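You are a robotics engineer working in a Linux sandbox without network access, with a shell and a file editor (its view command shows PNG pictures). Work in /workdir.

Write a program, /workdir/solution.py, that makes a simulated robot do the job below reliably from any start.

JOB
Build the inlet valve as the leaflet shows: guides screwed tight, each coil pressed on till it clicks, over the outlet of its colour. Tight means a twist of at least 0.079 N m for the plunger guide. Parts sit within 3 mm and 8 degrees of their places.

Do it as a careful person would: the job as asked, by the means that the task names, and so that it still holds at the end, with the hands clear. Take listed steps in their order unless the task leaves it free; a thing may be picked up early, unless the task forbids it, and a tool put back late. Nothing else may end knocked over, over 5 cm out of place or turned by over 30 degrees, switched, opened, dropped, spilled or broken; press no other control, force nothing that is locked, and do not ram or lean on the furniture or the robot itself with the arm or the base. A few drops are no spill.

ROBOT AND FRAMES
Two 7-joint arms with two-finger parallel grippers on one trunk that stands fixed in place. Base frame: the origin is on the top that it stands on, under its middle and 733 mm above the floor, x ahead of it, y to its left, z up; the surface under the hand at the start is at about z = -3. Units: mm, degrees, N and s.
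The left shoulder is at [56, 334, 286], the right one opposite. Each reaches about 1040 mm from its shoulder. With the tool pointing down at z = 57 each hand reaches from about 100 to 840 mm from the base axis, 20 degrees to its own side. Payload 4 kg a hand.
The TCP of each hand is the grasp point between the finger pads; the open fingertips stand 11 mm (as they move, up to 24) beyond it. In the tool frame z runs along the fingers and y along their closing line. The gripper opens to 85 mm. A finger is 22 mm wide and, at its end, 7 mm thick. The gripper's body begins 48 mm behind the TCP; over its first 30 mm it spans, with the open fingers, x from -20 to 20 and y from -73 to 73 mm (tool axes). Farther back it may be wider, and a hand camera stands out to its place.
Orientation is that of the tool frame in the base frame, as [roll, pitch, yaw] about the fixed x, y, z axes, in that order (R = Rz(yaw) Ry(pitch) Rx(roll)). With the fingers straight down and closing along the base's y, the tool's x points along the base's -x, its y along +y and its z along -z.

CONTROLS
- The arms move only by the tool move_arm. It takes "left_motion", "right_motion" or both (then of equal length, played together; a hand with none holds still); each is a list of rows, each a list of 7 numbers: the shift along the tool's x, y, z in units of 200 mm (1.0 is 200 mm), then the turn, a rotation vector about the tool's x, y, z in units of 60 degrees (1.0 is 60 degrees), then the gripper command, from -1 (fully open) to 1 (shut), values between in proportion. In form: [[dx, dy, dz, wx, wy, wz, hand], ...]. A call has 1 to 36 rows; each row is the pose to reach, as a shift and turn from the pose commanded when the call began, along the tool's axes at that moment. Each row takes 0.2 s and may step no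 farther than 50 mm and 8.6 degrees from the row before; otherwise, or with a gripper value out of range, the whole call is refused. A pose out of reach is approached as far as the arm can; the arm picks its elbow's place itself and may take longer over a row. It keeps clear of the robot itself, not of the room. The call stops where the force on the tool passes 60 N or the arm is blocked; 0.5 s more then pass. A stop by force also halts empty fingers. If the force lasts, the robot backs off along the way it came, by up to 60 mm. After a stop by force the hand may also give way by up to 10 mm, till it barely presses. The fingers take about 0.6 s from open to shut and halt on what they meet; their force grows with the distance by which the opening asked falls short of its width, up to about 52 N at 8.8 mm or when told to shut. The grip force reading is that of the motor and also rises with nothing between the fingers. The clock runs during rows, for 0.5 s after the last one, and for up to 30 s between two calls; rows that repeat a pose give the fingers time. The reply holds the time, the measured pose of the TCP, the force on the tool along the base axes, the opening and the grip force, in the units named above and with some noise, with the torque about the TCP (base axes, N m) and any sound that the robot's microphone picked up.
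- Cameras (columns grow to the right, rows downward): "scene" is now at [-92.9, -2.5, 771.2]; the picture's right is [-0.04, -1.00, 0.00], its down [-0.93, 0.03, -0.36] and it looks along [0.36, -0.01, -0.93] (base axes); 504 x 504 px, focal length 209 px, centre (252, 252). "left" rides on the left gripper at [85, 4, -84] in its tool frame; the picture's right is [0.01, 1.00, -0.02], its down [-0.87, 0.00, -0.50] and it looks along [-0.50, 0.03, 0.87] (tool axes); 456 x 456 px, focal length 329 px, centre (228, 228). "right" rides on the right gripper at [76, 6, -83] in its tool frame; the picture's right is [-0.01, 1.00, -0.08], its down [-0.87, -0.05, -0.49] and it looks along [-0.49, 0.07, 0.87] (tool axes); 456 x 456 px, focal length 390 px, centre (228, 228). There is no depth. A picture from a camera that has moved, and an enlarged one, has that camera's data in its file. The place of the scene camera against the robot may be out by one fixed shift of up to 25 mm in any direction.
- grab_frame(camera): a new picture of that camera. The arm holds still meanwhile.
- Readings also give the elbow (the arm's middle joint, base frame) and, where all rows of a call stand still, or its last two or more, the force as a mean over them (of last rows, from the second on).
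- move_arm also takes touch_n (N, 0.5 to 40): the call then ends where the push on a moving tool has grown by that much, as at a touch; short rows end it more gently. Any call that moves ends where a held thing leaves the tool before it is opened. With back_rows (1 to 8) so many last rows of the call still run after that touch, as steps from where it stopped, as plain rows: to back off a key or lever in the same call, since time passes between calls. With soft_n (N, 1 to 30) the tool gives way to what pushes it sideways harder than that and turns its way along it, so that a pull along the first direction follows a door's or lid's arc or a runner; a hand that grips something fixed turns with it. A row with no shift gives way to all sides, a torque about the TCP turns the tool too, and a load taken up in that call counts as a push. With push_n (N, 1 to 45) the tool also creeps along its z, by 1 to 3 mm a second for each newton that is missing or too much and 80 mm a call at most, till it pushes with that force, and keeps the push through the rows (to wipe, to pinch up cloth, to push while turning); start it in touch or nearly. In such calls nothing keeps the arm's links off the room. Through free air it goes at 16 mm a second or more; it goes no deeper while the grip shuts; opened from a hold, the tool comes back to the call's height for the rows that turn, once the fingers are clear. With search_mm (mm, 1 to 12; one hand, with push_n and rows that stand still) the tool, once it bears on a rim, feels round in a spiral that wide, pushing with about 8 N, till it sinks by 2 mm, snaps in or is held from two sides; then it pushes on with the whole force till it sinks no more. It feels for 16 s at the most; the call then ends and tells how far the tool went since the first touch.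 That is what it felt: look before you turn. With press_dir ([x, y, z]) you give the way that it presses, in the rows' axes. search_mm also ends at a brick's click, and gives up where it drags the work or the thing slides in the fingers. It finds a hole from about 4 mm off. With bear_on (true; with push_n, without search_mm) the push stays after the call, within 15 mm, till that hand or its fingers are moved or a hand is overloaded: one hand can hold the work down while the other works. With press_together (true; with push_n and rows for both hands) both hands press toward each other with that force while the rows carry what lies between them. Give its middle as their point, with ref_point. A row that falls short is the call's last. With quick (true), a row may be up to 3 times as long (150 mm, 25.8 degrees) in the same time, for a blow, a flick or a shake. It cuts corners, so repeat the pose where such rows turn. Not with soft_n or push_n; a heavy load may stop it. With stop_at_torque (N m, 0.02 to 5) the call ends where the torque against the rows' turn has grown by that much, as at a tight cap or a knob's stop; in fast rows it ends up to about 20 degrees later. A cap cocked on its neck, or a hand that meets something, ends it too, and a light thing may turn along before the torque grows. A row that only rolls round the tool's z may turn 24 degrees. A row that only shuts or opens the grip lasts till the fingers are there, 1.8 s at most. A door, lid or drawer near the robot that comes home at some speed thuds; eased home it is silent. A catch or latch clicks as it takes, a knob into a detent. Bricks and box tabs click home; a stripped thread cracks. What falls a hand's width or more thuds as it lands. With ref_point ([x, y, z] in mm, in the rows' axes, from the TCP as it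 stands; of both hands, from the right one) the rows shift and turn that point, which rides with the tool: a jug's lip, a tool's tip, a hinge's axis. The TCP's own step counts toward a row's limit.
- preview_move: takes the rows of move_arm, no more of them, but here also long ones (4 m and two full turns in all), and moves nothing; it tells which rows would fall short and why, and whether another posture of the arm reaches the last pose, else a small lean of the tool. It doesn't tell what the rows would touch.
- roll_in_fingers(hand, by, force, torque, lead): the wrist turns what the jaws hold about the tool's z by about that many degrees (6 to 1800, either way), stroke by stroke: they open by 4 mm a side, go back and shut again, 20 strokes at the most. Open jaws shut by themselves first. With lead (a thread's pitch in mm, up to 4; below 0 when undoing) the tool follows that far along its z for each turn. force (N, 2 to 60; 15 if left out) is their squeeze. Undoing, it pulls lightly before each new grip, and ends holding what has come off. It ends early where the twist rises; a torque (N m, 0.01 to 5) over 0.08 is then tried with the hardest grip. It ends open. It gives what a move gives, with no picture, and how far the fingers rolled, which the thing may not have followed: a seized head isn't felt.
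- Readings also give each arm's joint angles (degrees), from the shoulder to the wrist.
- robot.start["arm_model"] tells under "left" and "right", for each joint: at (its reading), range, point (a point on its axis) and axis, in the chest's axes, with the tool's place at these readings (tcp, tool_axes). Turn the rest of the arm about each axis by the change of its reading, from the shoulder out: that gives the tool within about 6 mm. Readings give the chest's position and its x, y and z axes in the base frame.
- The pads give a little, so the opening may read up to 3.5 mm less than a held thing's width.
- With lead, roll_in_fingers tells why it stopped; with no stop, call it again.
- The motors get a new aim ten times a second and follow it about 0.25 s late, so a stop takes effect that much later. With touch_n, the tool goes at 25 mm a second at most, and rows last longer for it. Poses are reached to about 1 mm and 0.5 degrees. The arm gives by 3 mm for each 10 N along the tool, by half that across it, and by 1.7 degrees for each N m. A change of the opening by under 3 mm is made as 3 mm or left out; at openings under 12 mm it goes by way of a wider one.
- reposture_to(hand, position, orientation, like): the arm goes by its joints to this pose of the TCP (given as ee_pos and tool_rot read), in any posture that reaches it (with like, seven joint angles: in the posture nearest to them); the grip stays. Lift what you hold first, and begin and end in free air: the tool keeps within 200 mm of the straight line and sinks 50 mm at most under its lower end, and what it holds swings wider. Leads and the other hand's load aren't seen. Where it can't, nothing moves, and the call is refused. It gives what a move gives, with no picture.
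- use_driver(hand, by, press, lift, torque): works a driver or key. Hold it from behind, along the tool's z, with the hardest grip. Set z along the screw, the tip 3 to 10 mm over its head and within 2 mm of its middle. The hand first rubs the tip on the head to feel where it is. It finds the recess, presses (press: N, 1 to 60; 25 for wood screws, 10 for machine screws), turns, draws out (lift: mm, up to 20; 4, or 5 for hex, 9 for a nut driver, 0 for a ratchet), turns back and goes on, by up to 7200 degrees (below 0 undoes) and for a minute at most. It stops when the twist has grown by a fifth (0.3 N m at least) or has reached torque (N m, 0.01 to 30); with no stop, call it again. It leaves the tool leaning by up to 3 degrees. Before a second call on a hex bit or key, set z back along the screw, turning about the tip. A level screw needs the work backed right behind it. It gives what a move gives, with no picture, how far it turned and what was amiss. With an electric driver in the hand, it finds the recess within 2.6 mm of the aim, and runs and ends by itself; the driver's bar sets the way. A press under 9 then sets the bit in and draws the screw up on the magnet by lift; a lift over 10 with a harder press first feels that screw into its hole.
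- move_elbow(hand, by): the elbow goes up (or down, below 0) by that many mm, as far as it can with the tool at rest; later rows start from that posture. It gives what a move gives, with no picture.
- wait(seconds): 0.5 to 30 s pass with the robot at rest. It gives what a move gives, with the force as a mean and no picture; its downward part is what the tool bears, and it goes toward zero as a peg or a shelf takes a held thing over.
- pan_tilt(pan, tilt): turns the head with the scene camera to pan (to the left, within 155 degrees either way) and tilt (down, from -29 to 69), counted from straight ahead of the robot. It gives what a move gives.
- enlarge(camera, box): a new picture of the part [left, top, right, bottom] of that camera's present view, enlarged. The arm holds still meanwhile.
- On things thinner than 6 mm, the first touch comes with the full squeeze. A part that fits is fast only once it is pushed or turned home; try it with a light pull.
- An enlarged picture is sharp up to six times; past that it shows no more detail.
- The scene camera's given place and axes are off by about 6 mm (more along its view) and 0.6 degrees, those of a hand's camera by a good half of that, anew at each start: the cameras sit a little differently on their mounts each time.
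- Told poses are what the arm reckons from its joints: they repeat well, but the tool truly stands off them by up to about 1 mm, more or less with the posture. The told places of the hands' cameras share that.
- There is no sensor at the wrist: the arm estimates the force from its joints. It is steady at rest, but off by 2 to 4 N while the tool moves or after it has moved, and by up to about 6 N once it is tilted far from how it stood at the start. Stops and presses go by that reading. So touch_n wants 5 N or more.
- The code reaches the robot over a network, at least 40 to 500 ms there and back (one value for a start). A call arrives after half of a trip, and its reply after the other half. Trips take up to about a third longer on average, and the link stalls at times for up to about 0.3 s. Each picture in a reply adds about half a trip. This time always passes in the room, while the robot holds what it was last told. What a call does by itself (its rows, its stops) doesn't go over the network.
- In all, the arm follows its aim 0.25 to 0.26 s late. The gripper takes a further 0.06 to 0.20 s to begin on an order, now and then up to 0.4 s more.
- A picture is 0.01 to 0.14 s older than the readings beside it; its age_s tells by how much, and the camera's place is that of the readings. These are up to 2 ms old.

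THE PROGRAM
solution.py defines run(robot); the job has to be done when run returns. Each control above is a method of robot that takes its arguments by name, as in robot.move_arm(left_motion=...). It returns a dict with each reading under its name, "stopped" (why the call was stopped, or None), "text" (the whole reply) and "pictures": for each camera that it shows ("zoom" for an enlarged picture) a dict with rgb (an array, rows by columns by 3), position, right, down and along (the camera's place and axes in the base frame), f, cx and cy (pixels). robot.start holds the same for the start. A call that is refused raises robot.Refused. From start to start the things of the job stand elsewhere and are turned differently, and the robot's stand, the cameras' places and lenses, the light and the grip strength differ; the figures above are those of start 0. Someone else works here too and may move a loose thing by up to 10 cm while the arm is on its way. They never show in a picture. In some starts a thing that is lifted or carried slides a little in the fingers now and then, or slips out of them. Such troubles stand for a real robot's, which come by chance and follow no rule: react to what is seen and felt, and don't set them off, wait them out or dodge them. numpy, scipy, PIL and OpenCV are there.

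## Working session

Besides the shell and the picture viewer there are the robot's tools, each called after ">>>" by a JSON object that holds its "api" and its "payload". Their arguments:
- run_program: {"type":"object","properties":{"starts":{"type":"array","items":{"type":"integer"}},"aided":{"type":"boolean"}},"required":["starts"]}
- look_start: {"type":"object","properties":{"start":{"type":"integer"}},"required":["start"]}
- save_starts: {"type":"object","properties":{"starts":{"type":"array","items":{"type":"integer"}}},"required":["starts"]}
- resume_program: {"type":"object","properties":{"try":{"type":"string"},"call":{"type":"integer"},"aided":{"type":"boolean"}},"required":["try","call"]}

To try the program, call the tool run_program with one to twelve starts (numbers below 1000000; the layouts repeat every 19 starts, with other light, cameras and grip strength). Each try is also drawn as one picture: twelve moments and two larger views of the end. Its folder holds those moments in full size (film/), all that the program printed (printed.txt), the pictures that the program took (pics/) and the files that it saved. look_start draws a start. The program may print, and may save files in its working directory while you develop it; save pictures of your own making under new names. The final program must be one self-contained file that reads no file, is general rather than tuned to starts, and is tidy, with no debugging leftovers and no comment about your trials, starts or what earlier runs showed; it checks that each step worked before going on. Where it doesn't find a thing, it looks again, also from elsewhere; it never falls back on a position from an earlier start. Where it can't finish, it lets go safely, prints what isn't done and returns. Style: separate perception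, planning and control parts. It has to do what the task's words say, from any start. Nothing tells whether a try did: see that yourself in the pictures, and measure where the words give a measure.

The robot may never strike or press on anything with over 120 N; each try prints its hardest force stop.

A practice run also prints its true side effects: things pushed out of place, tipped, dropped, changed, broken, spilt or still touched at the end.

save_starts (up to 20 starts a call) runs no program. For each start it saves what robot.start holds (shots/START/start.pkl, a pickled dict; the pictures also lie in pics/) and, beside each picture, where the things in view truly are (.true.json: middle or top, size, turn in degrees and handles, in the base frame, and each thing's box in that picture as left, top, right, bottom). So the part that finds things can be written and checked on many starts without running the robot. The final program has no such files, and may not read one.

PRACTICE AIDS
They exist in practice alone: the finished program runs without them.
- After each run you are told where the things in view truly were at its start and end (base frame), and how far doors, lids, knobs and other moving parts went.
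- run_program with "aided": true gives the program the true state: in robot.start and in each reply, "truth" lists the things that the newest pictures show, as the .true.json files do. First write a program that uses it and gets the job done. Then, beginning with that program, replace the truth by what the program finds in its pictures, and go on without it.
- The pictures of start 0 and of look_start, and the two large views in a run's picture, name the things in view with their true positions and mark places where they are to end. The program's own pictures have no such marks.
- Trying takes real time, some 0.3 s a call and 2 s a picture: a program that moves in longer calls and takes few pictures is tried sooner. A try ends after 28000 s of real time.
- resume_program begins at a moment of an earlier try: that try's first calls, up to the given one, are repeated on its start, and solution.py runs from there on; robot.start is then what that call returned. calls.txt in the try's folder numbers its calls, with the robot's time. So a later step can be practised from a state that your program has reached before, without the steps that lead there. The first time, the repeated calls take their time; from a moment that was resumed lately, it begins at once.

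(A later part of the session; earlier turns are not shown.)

```bash
cd /workdir && ls runs/052_start237 | head; ls runs/052_start237/pics | wc -l; cat runs/052_start237/printed.txt; wc -l runs/052_start237/calls.txt; cat dev/ends.py; cat dev/seq.py
```

```text
calls.txt
film
film.png
pics
printed.txt
solution.py
664
diaphragm over the green outlet: no diaphragm was found that could be gripped
diaphragm over the green outlet: the left hand fell short: out of reach
diaphragm over the green outlet: the left hand fell short: out of reach
diaphragm over the green outlet: no diaphragm was found that could be gripped
Not done: diaphragm over the green outlet, plunger over the red outlet, plunger over the blue outlet, plunger over the green outlet, guide over the red outlet, guide over the blue outlet, guide over the green outlet, coil over the red outlet, coil over the blue outlet, coil over the green outlet, sieve in the inlet.
1103 runs/052_start237/calls.txt
"""ends.py RUN x,y ...: for each start the end picture around the valve"""
exec(open('/workdir/dev/env.py').read())
ims=[]
for d,xy in zip(sorted(glob.glob(f'/workdir/runs/{sys.argv[1]}_*')),sys.argv[2:]):
    fs=sorted(glob.glob(d+'/pics/*.png'),key=lambda f:int(os.path.basename(f).split('_')[0]))
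    p=np.array([*map(float,xy.split(',')),40.]); best=None
    for f in [f for f in fs if f.endswith(('left.png','right.png'))][2:9]:
        j=json.load(open(f[:-3]+'json')); v=View.of(dict(j,rgb=cv2.imread(f)))
        if best is None or v.camera.p[0]-p[0]<best[0]: best=(v.camera.p[0]-p[0],v)
    ims.append(label(np.uint8(best[1].levelled(35,1.6,p[:2]-90,p[:2]+90).rgb)[:288,:288].copy(),d[-3:]))
    j=json.load(open([f for f in fs if f.endswith('scene.png')][-1][:-3]+'json')); end=cv2.imread(sorted(glob.glob(d+'/film/*.png'))[-1])
    end=cv2.resize(end,(int(2*j['cx']),)*2) if end.shape[0]==end.shape[1] else end
    ims.append(np.uint8(View.of(dict(j,rgb=end)).levelled(45,1.2,p[:2]-120,p[:2]+120).rgb)[:288,:288].copy())
sheet(ims,6)
"""seq.py run from to [run from to ...]: the hands' pictures in that range"""
exec(open('/workdir/dev/env.py').read())
ims=[]; A=sys.argv[1:]
for run,a,b in zip(A[::3],A[1::3],A[2::3]):
    for f in sorted(glob.glob(f'/workdir/runs/{run}/pics/*.png'),key=lambda f:int(os.path.basename(f).split('_')[0])):
        n=int(os.path.basename(f).split('_')[0])
        if int(a)<=n<=int(b) and json.load(open(f[:-3]+'json'))['position'][2]<650:
            ims.append(label(cv2.resize(cv2.imread(f),(190,190),interpolation=cv2.INTER_AREA),f'{run[-3:]}:{n}'))
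print(len(ims)); sheet(ims[:56],8)
```

View /workdir/runs/052_start237/film.png

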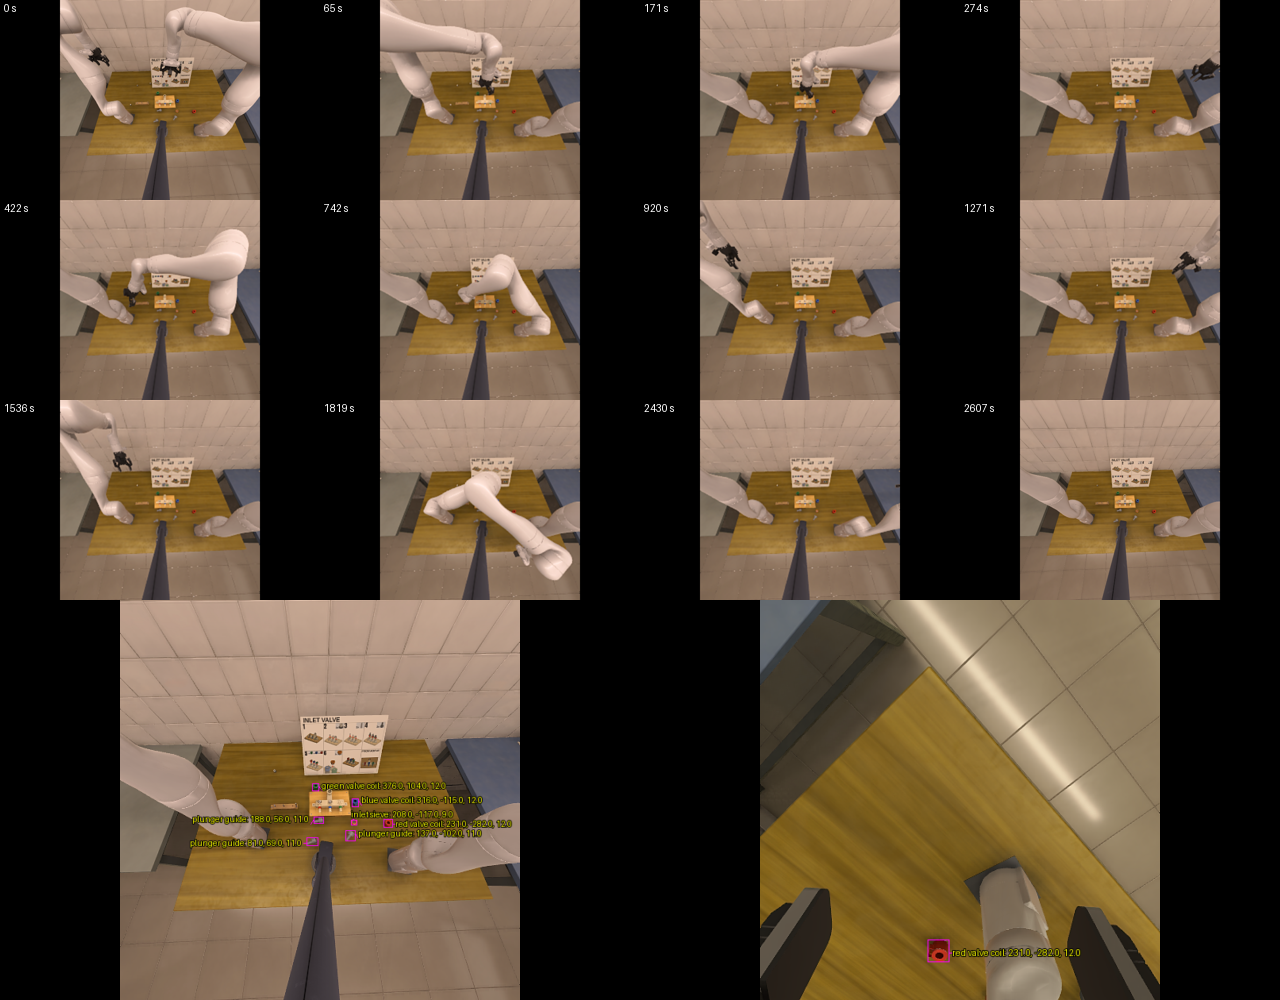

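```bash
cd /workdir && cat src/f_job.py
```

```text
# ======================================================================== the job


@dataclass(eq=False)
class Step:
    """One part to be fitted, and its place in the valve's frame."""
    kind: Kind
    colour: str
    place: np.ndarray
    name: str


def leaflet_steps(colours):
    """The steps in the leaflet's order, given the colour of each seat's outlet."""
    return [Step(kind, colour if kind is COIL else "plain", seat, f"{kind.name} over the {colour} outlet")
            for kind in (DIAPHRAGM, PLUNGER, GUIDE, COIL) for seat, colour in zip(SEATS, colours)
            ] + [Step(SIEVE, "orange", INLET, "sieve in the inlet")]


class Surveyor:
    """Moves the cameras about to learn where things are."""
    GRID = np.indices((19, 25, 1)).reshape(3, -1).T * 45.0 + (-135.0, -540.0, 0.0)

    def __init__(self, link, arms):
        self.link, self.arms = link, arms
        self.scene_view, self.scene_error = None, ORIGIN
        self.scene = self._find_fixtures()
        self.planner = Planner(self.scene, arms)
        self.driver = Driver(self.planner)

    def _robot(self):
        return [thing for arm in self.arms for thing in arm.bulk()]

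    def _find_fixtures(self):
        for head in (None, (0.0, 65.0), (25.0, 60.0), (-25.0, 60.0)):
            if head:
                self.link.call("pan_tilt", pan=head[0], tilt=head[1])
            view = self.scene_view = View.of(self.link.table_picture())
            view.cover = self._robot() + [(MAST, ORIGIN)]
            valve, _ = find_fixture(view, VALVE, Pose.flat(300, 0, -4, 0), 500.0, range(0, 360, 4))
            valve, share = fit_pose(view, VALVE, valve, (20, 20, 30), (1, 1, 5), **COARSE)
            if share > 0.5:
                rise = (-4.0 - valve.p[2]) * Z
                view.camera, valve = view.camera.shifted(rise), Pose.flat(*(valve.p + rise), valve.yaw)
                view.cover.append((VALVE, valve))
                leaflet, share = find_fixture(view, LEAFLET, valve.nudged((220, 0, 0), (0, 0, 0)), 220.0,
                                              range(-20, 21, 2), LEAFLET_LEAN)
                if share > 0.3:
                    return Scene(valve, leaflet)
        raise Setback("the valve and its leaflet were not found")

    def calibrate(self):
        """Learns the errors of all cameras on the valve. Returns the colours of its outlets."""
        scene, view, guess = self.scene, self.scene_view, self.scene.valve
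        views = [view for arm in self.arms for view in self._calibrate_hand(arm)]
        seen, _ = fit_pose(view, VALVE, guess, (10, 10, 10), (0.1, 0.1, 2), **COARSE)
        correction = scene.valve @ seen.inverse()
        self.scene_error = view.told.inverse() @ correction @ view.camera
        view.camera = view.told @ self.scene_error
        view.cover = self._robot_when(view) + [(VALVE, scene.valve), (MAST, ORIGIN)]
        scene.leaflet, _ = fit_pose(view, LEAFLET, correction @ scene.leaflet, (10, 10, 0), (0, 0, 3), **COARSE)
        view.cover.append((LEAFLET_BULK, scene.leaflet))
        scene.rack, _ = find_fixture(view, RACK, scene.valve, 450.0, range(0, 180, 4))
        self._survey(view)
        self.scene_view = None
        return outlet_colours(views, scene.valve)

    def _robot_when(self, view):
        return [thing for arm in self.arms for thing in arm.bulk(arm.parking)]

    def _calibrate_hand(self, arm):
        scene, sightings, valve, level = self.scene, [], self.scene.valve, None
        for height, asides in ((270.0, [0.0]), (190.0, [70.0, -70.0, 0.0]), (105.0, [0.0, 35.0, -35.0])):
            if height < 150.0:
                level = self._touch_seat(arm, valve) - SEAT_RIM
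                arm.camera_error, valve = hand_eye(sightings, valve, level)
            yaws = list(range(0, 360, 120 if sightings else 30))
            for aside in asides:
                options = [Option(valve @ Pose(height * Z, turn(Z, yaw) @ DOWN) @ Pose(aside * Y)) for yaw in yaws]
                plan = self.planner.best(options, [arm])
                if plan is None:
                    continue
                yaws.pop(options.index(plan.option))
                self.driver.go(plan)
                view = arm.look()
                seen, share = find_near(view, VALVE, valve, 15.0 if sightings else 60.0)
                if share > 0.45:
                    level = level if sightings else seen.p[2]
                    sightings.append((view, seen))
                    arm.camera_error, valve = hand_eye(sightings, valve, level)
            if len(sightings) < len(asides):
                raise Setback(f"the {arm.side} camera did not find the valve")
        if arm is self.arms[0]:
            scene.valve = valve
        arm.bias = scene.valve.p - valve.p
        arm.move(arm.tool.shifted(60.0 * Z))
        for view, _ in sightings:
            view.camera = view.told.shifted(arm.bias) @ arm.camera_error
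        return [view for view, _ in sightings]

    def _touch_seat(self, arm, valve):
        """The height of the middle seat's rim, felt with the fingertips."""
        arm.set_opening(14.0)
        rim = Pose(valve.p + (SEAT_RIM + fingertip(14.0)) * Z, arm.tool.R)
        arm.move(rim.shifted(24.0 * Z))
        if not arm.feel(rim.shifted(-24.0 * Z), 5.0, 1.4):
            raise Setback("the valve was not felt where it was seen")
        height = arm.tool.p[2] - fingertip(14.0)
        arm.move(arm.tool.shifted(35.0 * Z))
        arm.set_opening(WIDE_OPEN)
        return height

    def survey(self):
        """Looks over the whole table with the arms out of the way."""
        for arm in self.arms:
            self.driver.park(arm)
        view = View.of(self.link.table_picture())
        view.camera = view.told @ self.scene_error
        self._survey(view)

    def _survey(self, view):
        scene = self.scene
        view.cover = self._robot_when(view) + scene.tall_things()
        finder = PartFinder(view, scene, WORK_LOW, WORK_HIGH, 1.2)
        grid = self.GRID + scene.table * Z
        grid = grid[np.all([model.distance(at.to_local(grid + 5.0 * Z)) > 3.0 for model, at in scene.things()], axis=0)]
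        scene.unseen = grid
        scene.bare = grid[finder.shows(grid, 35.0, bare=True) & (norm(grid - scene.valve.p) < 350.0)]
        scene.take_in(finder)

    def inspect(self, arm, point, around=None):
        """Updates the scene near a point from where the hand is: as far as its camera sees, or so many mm around."""
        cover = self.scene.tall_things() + self._robot_seen_by(arm)
        view = arm.look(cover, point, around) if around else arm.look(cover)
        self.scene.take_in(PartFinder(view, self.scene, point[:2] - 130.0, point[:2] + 130.0, 1.5))

    def close_up(self, arm, kind, pose):
        """A hand's enlarged view of where a part is thought to be."""
        cover = self.scene.fixtures() + self._robot_seen_by(arm)
        return arm.look(cover, kind.middle(pose), kind.model.radius + 12.0)

    def _robot_seen_by(self, arm):
        return self.planner.other(arm).bulk() + [(arm.chain.pedestal, ORIGIN)]

    def approach(self, point, distance, unlike=()):
        """Brings an empty hand's camera to where it sees a point. Returns that arm, or None where none can."""
        busy = [thing for arm in self.arms if arm.held for thing in arm.bulk()]
        blocking = self.scene.tall_things() + busy + [(arm.chain.pedestal, ORIGIN) for arm in self.arms]
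        options, free = viewpoints(point, distance, blocking, unlike), [arm for arm in self.arms if not arm.held]
        plan = self.driver.go_any(self.planner.plans(options, free, beside=busy, least=10.0))
        if plan is None:
            return None
        plan.arm.open_wide()
        return plan.arm

    def search(self, step):
        """Yields the parts that may be a step's, again and again, looking ever more thoroughly as they prove false."""
        for lead in self._looks(step):
            if lead:
                yield [lead]
            yield from islice(iter(lambda: self.scene.wanted(step), []), 6)
        self.scene.mistaken.clear()

    def _looks(self, step):
        """Looks over the whole table, and with a hand's camera wherever the part may be hidden.

        After each look it yields what it has made out at the spot that it went to see, if anything.
        """
        yield
        for patience in (6, 50):
            self.survey()
            yield
            if step.kind is PLUNGER:
                self._visit(self.scene.rack.p, 80.0)
                yield
            for spot, part in islice(self.scene.leads(step), patience):
                self._visit(spot, 80.0 if part else None)
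                yield self.scene.suppose(step, spot)

    def _visit(self, spot, around):
        with suppress(Setback):
            if arm := self.approach(spot, 280.0):
                self.inspect(arm, spot, around)

    def measure(self, arm, kind, pose, reach, tolerance=np.inf, least=0.0):
        """The exact pose of a part that is not held, and the share of its edges that show there.

        The given arm looks first. One clear view does if the part's top is within `tolerance` of where it was
        expected. Else, if it shows the share `least` at least, further views tell how the part lies.
        """
        seen, fits = [], [(pose, 0.0)]
        while len(seen) < 3 and best_of(fits)[0][1] < CLEAR and (not seen or seen[0][1] >= least):
            if seen or arm is None:
                arm = self.approach(pose.advanced(kind.length).p, 190.0, [view for view, _ in seen])
            if arm is None:
                break
            view = self.close_up(arm, kind, pose)
            level, share = refine_resting(view, kind, pose, reach)
            if norm(level.advanced(kind.length).p - pose.advanced(kind.length).p) < tolerance:
                fits.append((level, share))
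            if seen and best_of(fits)[0][1] < CLEAR:
                turned, both = refine_freely(view, best_of(seen)[0][0], kind, level)
                sunk, sight = kind.lowest(pose) - kind.lowest(turned), view.camera.p - turned.p
                if sunk < 3.0:
                    fits.append((turned.shifted(max(sunk, 0.0) * sight / sight[2]), both))
            seen.append((view, share))
        return best_of(fits)[0]

    def examine(self, step, arm=None):
        """Looks at a step's place, first with the given arm, and notes what it finds there.

        Returns the height of the part's foot where it sits straight in its place, or else None.
        """
        scene, kind = self.scene, step.kind
        home = scene.valve @ Pose(step.place + kind.home * Z)
        part = Part(kind, step.colour, home, 2.0)
        scene.note_fitted(step, None)
        scene.loose = [other for other in scene.loose if norm(other.middle - part.middle) > 12.0]
        try:
            part.pose, share = self.measure(arm, kind, home, 2.0, 0.8)
        except Setback:
            scene.note_fitted(step, kind.stop)
            raise
        if share < LIKELY:
            return None
        *aside, rise = home.to_local(part.pose.p)
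        askew = part.pose.turn_to(home) if kind.terminals else angle_between(part.pose.axis, Z)
        if kind.home + rise > kind.stop + 2.2 or norm(np.array(aside)) > 2.5 or askew > 7.0:
            scene.loose.append(part)
            return None
        scene.note_fitted(step, kind.home + rise)
        return kind.home + rise


class Builder:
    """Fetches the parts and fits them."""
    TRIES = 12

    def __init__(self, surveyor, steps):
        self.surveyor, self.link, self.arms = surveyor, surveyor.link, surveyor.arms
        self.scene, self.planner, self.driver = surveyor.scene, surveyor.planner, surveyor.driver
        self.steps, self.done, self.fast = steps, set(), set()

    def build(self):
        """Works through the steps in their order. Returns those that could not be done."""
        setbacks = Counter()
        while (left := [step for step in self.steps if step not in self.done]) and setbacks[left[0]] < self.TRIES:
            try:
                if not self._clear_up(left[0]):
                    self._do(left[0])
            except SETBACKS as setback:
                print(f"{left[0].name}: {setback}")
                setbacks[left[0]] += self.TRIES // 2 if isinstance(setback, Missing) else 1
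        for arm in 2 * self.arms:
            with suppress(*SETBACKS):
                self._empty_hands()
            with suppress(*SETBACKS):
                self.driver.park(arm)
        return left

    def _do(self, step):
        arm = None
        if step not in self.scene.fitted:
            arm = self._fetch(step)
            self._insert(arm, step)
        if step.kind in (GUIDE, COIL) and step not in self.fast:
            arm = self._tighten(step, arm) if step.kind is GUIDE else self._press_on(step)
        self._empty_hands()
        height = self.surveyor.examine(step, arm)
        if height is None or height > step.kind.home + 2.0:
            self.fast.discard(step)
            raise Setback("the part does not sit as it should")
        self.done.add(step)

    def _empty_hands(self):
        """Gets both hands into free air, with nothing in them."""
        for arm in sorted(self.arms, key=lambda arm: arm.held is not None):
            arm.withdraw()
            if arm.held:
                self._put_down(arm)

    def _clear_up(self, step):
        """Deals with what a setback has left behind. Tells whether a part had fallen."""
        self._empty_hands()
        falls = [arm.lost_at for arm in self.arms if arm.lost_at is not None]
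        if not falls:
            return False
        self.scene.last_fall = falls[0]
        self.scene.mistaken.clear()
        self.surveyor.survey()
        begun = [other for other in self.steps if other in self.done or other is step]
        for place in (*SEATS, INLET):
            if norm((self.scene.valve.to_local(falls[0]) - place)[:2]) < 60.0:
                self._check_stack([other for other in begun if other.place is place])
        for arm in self.arms:
            arm.lost_at = None
        return True

    def _check_stack(self, stack):
        """Looks at the parts of one place from the top down, until one is seen there. The others must be done again."""
        for step in reversed(stack):
            if step in self.fast or self.surveyor.examine(step) is not None:
                return
            self.done.discard(step)
            if any(norm((self.scene.valve.to_local(part.middle) - step.place)[:2]) < 15.0 for part in self.scene.loose):
                return

    # ---- fetching

    def _fetch(self, step):
        """Returns an arm that holds the step's part by its top."""
        for _ in range(3):
            arm = self._pick(step)
            if angle_between(arm.held.grip.axis, -Z) > 47.0 and abs(arm.held.grip.axis[1]) < 0.5:
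                arm = self._hand_over(arm)
            if any(self._insertions(arm, step)):
                return arm
            self._put_down(arm)
        raise Setback("no grip on the part lets the hand reach the valve")

    def _pick(self, step):
        for wanted in self.surveyor.search(step):
            if arm := self._lift(*self._choose(wanted)):
                return arm
        raise Missing(f"no {step.kind.name} was found that could be gripped")

    def _lift(self, part, plan, make_room=True):
        """Takes up a part. Returns the arm, or None where the part is not there, out of reach, or had to be freed."""
        arm = self._come_near(part, plan)
        part, share = self._look_closely(arm, part) if arm else (part, 0.0)
        plan = self.planner.best(grasps(part), self.arms, but=part) if share > LIKELY else None
        if plan is None:
            self.scene.dismiss(part)
            return None
        if make_room and (neighbours := self.planner.in_the_way(plan, part)):
            self._lift(*self._choose(neighbours), make_room=False)
            self._empty_hands()
            return None
        arm = self._close_in(plan)
        pose, still = refine_resting(self.surveyor.close_up(arm, part.kind, part.pose), part.kind, part.pose, 1.5)
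        if still < 0.6 * share:
            self.planner.failed.append(plan)
            raise Setback(f"the {part.kind.name} is no longer where it was seen")
        self._grip(plan, part, (part.kind.middle(pose) - part.middle) * looks_down(plan.option.tool))
        self.scene.forget(part)
        arm.move(arm.tool.shifted(12.0 * Z), 5.0)
        arm.withdraw()
        return arm

    def _choose(self, wanted):
        """The wanted part that is surest and easiest to take, and a plan for that if there is one."""
        plans = {part: self.planner.best(grasps(part), self.arms, but=part) for part in wanted}
        return min(plans.items(), key=lambda pair: (pair[1].cost if pair[1] else 100.0) - 30.0 * pair[0].score)

    def _come_near(self, part, plan):
        """Brings a hand to where it sees a part well, if possible where it will wait to grip it. Returns that arm."""
        arm = None if plan and looks_down(plan.option.tool) else self.surveyor.approach(part.middle, 230.0)
        if arm or not plan:
            return arm
        self.driver.go(plan)
        plan.arm.open_wide()
        return plan.arm

    def _look_closely(self, arm, expected):
        """The part that is found where one was expected, with its exact pose, and the share of its edges seen."""
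        self.surveyor.inspect(arm, expected.middle)
        part = self.scene.suppose(expected, expected.middle)
        stands_out = part is not None and (part.tilt > 45.0 or self.scene.rise_at(part.middle) != RACK_TOP)
        if part is None:
            self.scene.loose.append(part := expected)
        pose, share = self.surveyor.measure(arm, part.kind, part.pose, 5.0, least=0.0 if stands_out else FAINT)
        if share > LIKELY:
            part.pose = pose
        return part, share

    def _close_in(self, plan):
        """Brings the fingers to just short of a grasp. Returns the arm."""
        self.driver.go(plan)
        plan.arm.set_opening(plan.option.opening)
        plan.arm.move(plan.option.tool.advanced(-38.0))
        return plan.arm

    def _grip(self, plan, part, shift):
        """Takes a part that has turned out to lie a little off the place for which the grasp was planned."""
        arm, tool = plan.arm, plan.option.tool.shifted(shift)
        part.pose = part.pose.shifted(shift)
        try:
            if arm.feel(tool.advanced(-5.0), 8.0, 3.0) or (arm.feel(tool, 8.0) and norm(arm.tool.p - tool.p) > 2.0):
                raise Setback(f"the fingers met something beside the {part.kind.name}")
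            arm.take(part, plan.option.closed)
        except Setback:
            self.planner.failed.append(plan)
            raise

    def _see_load(self, arm):
        """A hand's own close-up of the part that it holds, the part's pose there, and the share of its edges seen."""
        kind = arm.held.part.kind
        view = self.surveyor.close_up(arm, kind, arm.load)
        return view, *refine_held(view, kind, arm.load, arm.tool, arm.squash)

    def _confirm(self, arm, view, pose, share):
        """A held part's pose as one view showed it, corrected by what the other hand's camera sees of it."""
        kind, helper = arm.held.part.kind, self.planner.other(arm)
        corrected, seen = refine_by_two(view, self.surveyor.close_up(helper, kind, pose), kind, pose, arm.squash)
        if seen < FAINT and share < CLEAR:
            raise Setback(f"the {kind.name} is not seen between the fingers")
        return pose if seen < FAINT else corrected

    def _measure_load(self, arm, in_doubt):
        """Measures how the part lies in the fingers, in doubt or where it seems to have slid with both cameras.

        Tells whether it lay about as was thought.
        """
        kind, was = arm.held.part.kind, arm.load
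        view, pose, share = self._see_load(arm)
        if in_doubt or share < LIKELY or norm(kind.middle(pose) - kind.middle(was)) > 1.7 or pose.turn_to(was) > 4.0:
            if helper := self.surveyor.approach(pose.p, 200.0, [view]):
                pose = self._confirm(arm, view, pose, share)
                self.driver.park(helper)
            elif share < FAINT:
                raise Setback(f"the {kind.name} is not seen between the fingers")
        arm.held.grip = arm.tool.inverse() @ pose
        return norm(pose.p - was.p) < 4.0 and pose.turn_to(was) < 5.0

    def _hand_over(self, giver):
        """Passes a part to the other hand, which takes it by its top. Returns the arm that then holds it."""
        taker, kind = self.planner.other(giver), giver.held.part.kind

        def taking(pose, q=None):
            return self.planner.best(end_grasps(kind, pose, leans=(0,)), [taker], beside=giver.bulk(q))

        def needed(plan):
            if plan is None:
                raise Setback("the hands cannot meet")
            return plan

        shown = self.planner.plans(presentations(giver.held, np.sign(taker.chain.base[1])), [giver], least=20.0)
        showing = self.driver.go_any(plan for plan in islice(shown, 30)
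                                     if taking(plan.option.tool @ giver.held.grip, self.planner.arrival(plan)))
        if showing is None:
            return giver
        giver.move(showing.option.tool)
        view, pose, share = self._see_load(giver)
        self.driver.go(needed(taking(pose)))
        taker.open_wide()
        pose = self._confirm(giver, view, pose, share)
        giver.held.grip, plan = giver.tool.inverse() @ pose, needed(taking(pose))
        self._close_in(plan)
        self._grip(plan, replace(giver.held.part, pose=pose), ORIGIN.p)
        giver.let_go()
        giver.withdraw()
        self.driver.park(giver)
        return taker

    def _put_down(self, arm):
        """Sets the held part down on a bare spot."""
        room = self.planner.gaps(self.scene.bare[:, None] + 10.0 * Z, 0.0, self.scene.things())
        spots = sorted(self.scene.bare[room >= self.planner.FAR], key=lambda spot: norm(spot - (340.0, 0.0, 0.0)))
        plan = self.driver.go_any(self.planner.plans(set_downs(arm.held, spots[:12]), [arm]))
        if plan is None:
            raise Setback("there is no spot to put the part down")
        arm.move(plan.option.tool.shifted(14.0 * Z))
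        arm.feel(plan.option.tool.shifted(-4.0 * Z), 5.0, 0.7)
        self.scene.loose.append(replace(arm.held.part, pose=plan.option.tool @ arm.held.grip, score=2.0))
        arm.let_go()
        arm.withdraw()

    # ---- fitting

    def _insertions(self, arm, step):
        """The plans by which an arm can fit the part that it holds."""
        if angle_between(arm.held.grip.axis, -Z) > 25.0:
            return []
        spins = (0,) if step.kind.terminals else range(0, 360, 15)
        targets = [self.scene.valve @ Pose(step.place + step.kind.home * Z, turn(Z, spin)) for spin in spins]
        return self.planner.plans(placings(arm.held, targets, step.kind.entry - step.kind.home + 55.0), [arm])

    def _insert(self, arm, step):
        """Lowers the held part into its place and lets go of it."""
        clicks = self.link.clicks
        for attempt in range(4):
            if not self.driver.go_any(self._insertions(arm, step)):
                raise Setback(f"the {step.kind.name} cannot be fitted as it lies in the fingers")
            if self._lower(arm, step, in_doubt=attempt > 0):
                break
            arm.withdraw()
        else:
            raise Setback("the part does not go into its place")
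        if step.kind is COIL and self.link.clicks > clicks:
            self.fast.add(step)
        arm.let_go()
        self.scene.note_fitted(step, step.kind.stop)

    def _lower(self, arm, step, in_doubt):
        """Aims the held part at its place and feels its way in. Tells whether it went all the way down."""
        kind, valve = step.kind, self.scene.valve
        place = valve.to_world(step.place)

        def tool_for(height):
            spin = valve.yaw if kind.terminals else arm.load.yaw
            return Pose.flat(*(place + height * Z), spin) @ arm.held.grip.inverse()

        def short_by():
            return arm.load.p[2] - place[2] - kind.stop

        arm.move(tool_for(kind.entry + 18.0), 25.0)
        if not self._measure_load(arm, in_doubt):
            return False
        place = self._see_place(arm, step)
        for rise in (8.0, 2.0):
            arm.feel(tool_for(kind.entry + rise), step=2.0)
        arm.feel(tool_for(kind.stop - 3.5))
        if abs(short_by()) < 1.5:
            return True
        if short_by() > 0.0:
            arm.feel_round(8.0, 2.5)
        view, pose, _ = self._see_load(arm)
        seated = place + np.outer(kind.stop + kind.length / 2 - np.array([0.0, 1.5, 3.0]), Z)
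        misses = norm(view.on_plane(view.project(kind.middle(pose)), seated[:, 2:]) - seated)
        return short_by() < 3.0 and misses.min() < 1.8

    def _see_place(self, arm, step):
        """Where the hand that hovers over a step's place sees that place."""
        scene, cover = self.scene, [(step.kind.model, arm.load)]
        valve, share = fit_pose(arm.look(cover), scene.assembly, scene.valve, (1, 1, 0), (0, 0, 0), spacing=1.2)
        place = (valve if share > FAINT else scene.valve).to_world(step.place)
        if step.kind is PLUNGER:
            socket = Pose(place + DIAPHRAGM.home * Z)
            view = arm.look(cover + [(MANIFOLD, scene.valve)], DIAPHRAGM.middle(socket), 16.0)
            seen, share = refine_resting(view, DIAPHRAGM, socket, 0.8)
            if share > LIKELY and norm(seen.p - socket.p) < 1.2:
                return place + seen.p - socket.p
        return place

    def _come_over(self, step, tips, spins, opening):
        """Brings an empty hand over a fitted part, to lower its fingertips to a height. Returns the plan."""
        self._empty_hands()
        at = step.place + (tips + fingertip(opening)) * Z
        options = [Option(self.scene.valve @ Pose(at, turn(Z, spin) @ DOWN), 0.0, 70.0 * Z, opening, opening)
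                   for spin in spins]
        plan = self.driver.go_any(self.planner.plans(options, self.arms))
        if plan is None:
            raise Setback(f"no hand can reach the {step.kind.name}")
        plan.arm.set_opening(opening)
        return plan

    def _tighten(self, step, arm):
        """Screws a guide down until the twist is well over what counts as tight. Returns the arm that did it."""
        tips = GUIDE.stop + GUIDE.hold
        arm = arm or self._come_over(step, tips, range(0, 360, 30), GUIDE.width + 8.0).arm
        around = self.scene.valve.to_world(step.place + (tips + fingertip(GUIDE.width)) * Z)
        arm.feel(Pose(around, swing(arm.tool.axis, -Z) @ arm.tool.R), 8.0, 3.0)
        if not any(arm.screw(1080, 2.0 * TIGHT) for _ in range(2)):
            self._loosen(step)
            raise Setback("the guide does not take its thread")
        self.fast.add(step)
        return arm

    def _press_on(self, step):
        """Presses on a coil's top with the fingertips until it clicks. Returns the arm that did it."""
        plan = self._come_over(step, COIL.stop + COIL.length + 4.0, (0, 180), GUIDE.width + 3.0)
        plan.arm.move(plan.option.tool, 15.0)
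        clicked = plan.arm.press_until_click(50.0)
        plan.arm.set_opening(COIL.width + 8.0)
        if not clicked:
            self._loosen(step)
            raise Setback("the coil did not click")
        self.fast.add(step)
        return plan.arm

    def _loosen(self, step):
        """Counts a part that sits in the valve as a loose one, to be taken out and fitted anew."""
        self.scene.note_fitted(step, None)
        pose = self.scene.valve @ Pose(step.place + step.kind.stop * Z)
        self.scene.loose.append(Part(step.kind, step.colour, pose, 2.0))


def run(robot):
    link = Link(robot)
    arms = [Arm(link, side) for side in SIDES]
    try:
        for arm in arms:
            tuck_away(arm)
        surveyor = Surveyor(link, arms)
        steps = leaflet_steps(surveyor.calibrate())
    except SETBACKS as setback:
        print(f"Not done: the whole valve ({setback}).")
        return
    left = Builder(surveyor, steps).build()
    print("Not done: " + ", ".join(step.name for step in left) + "." if left else "The valve is built.")
```

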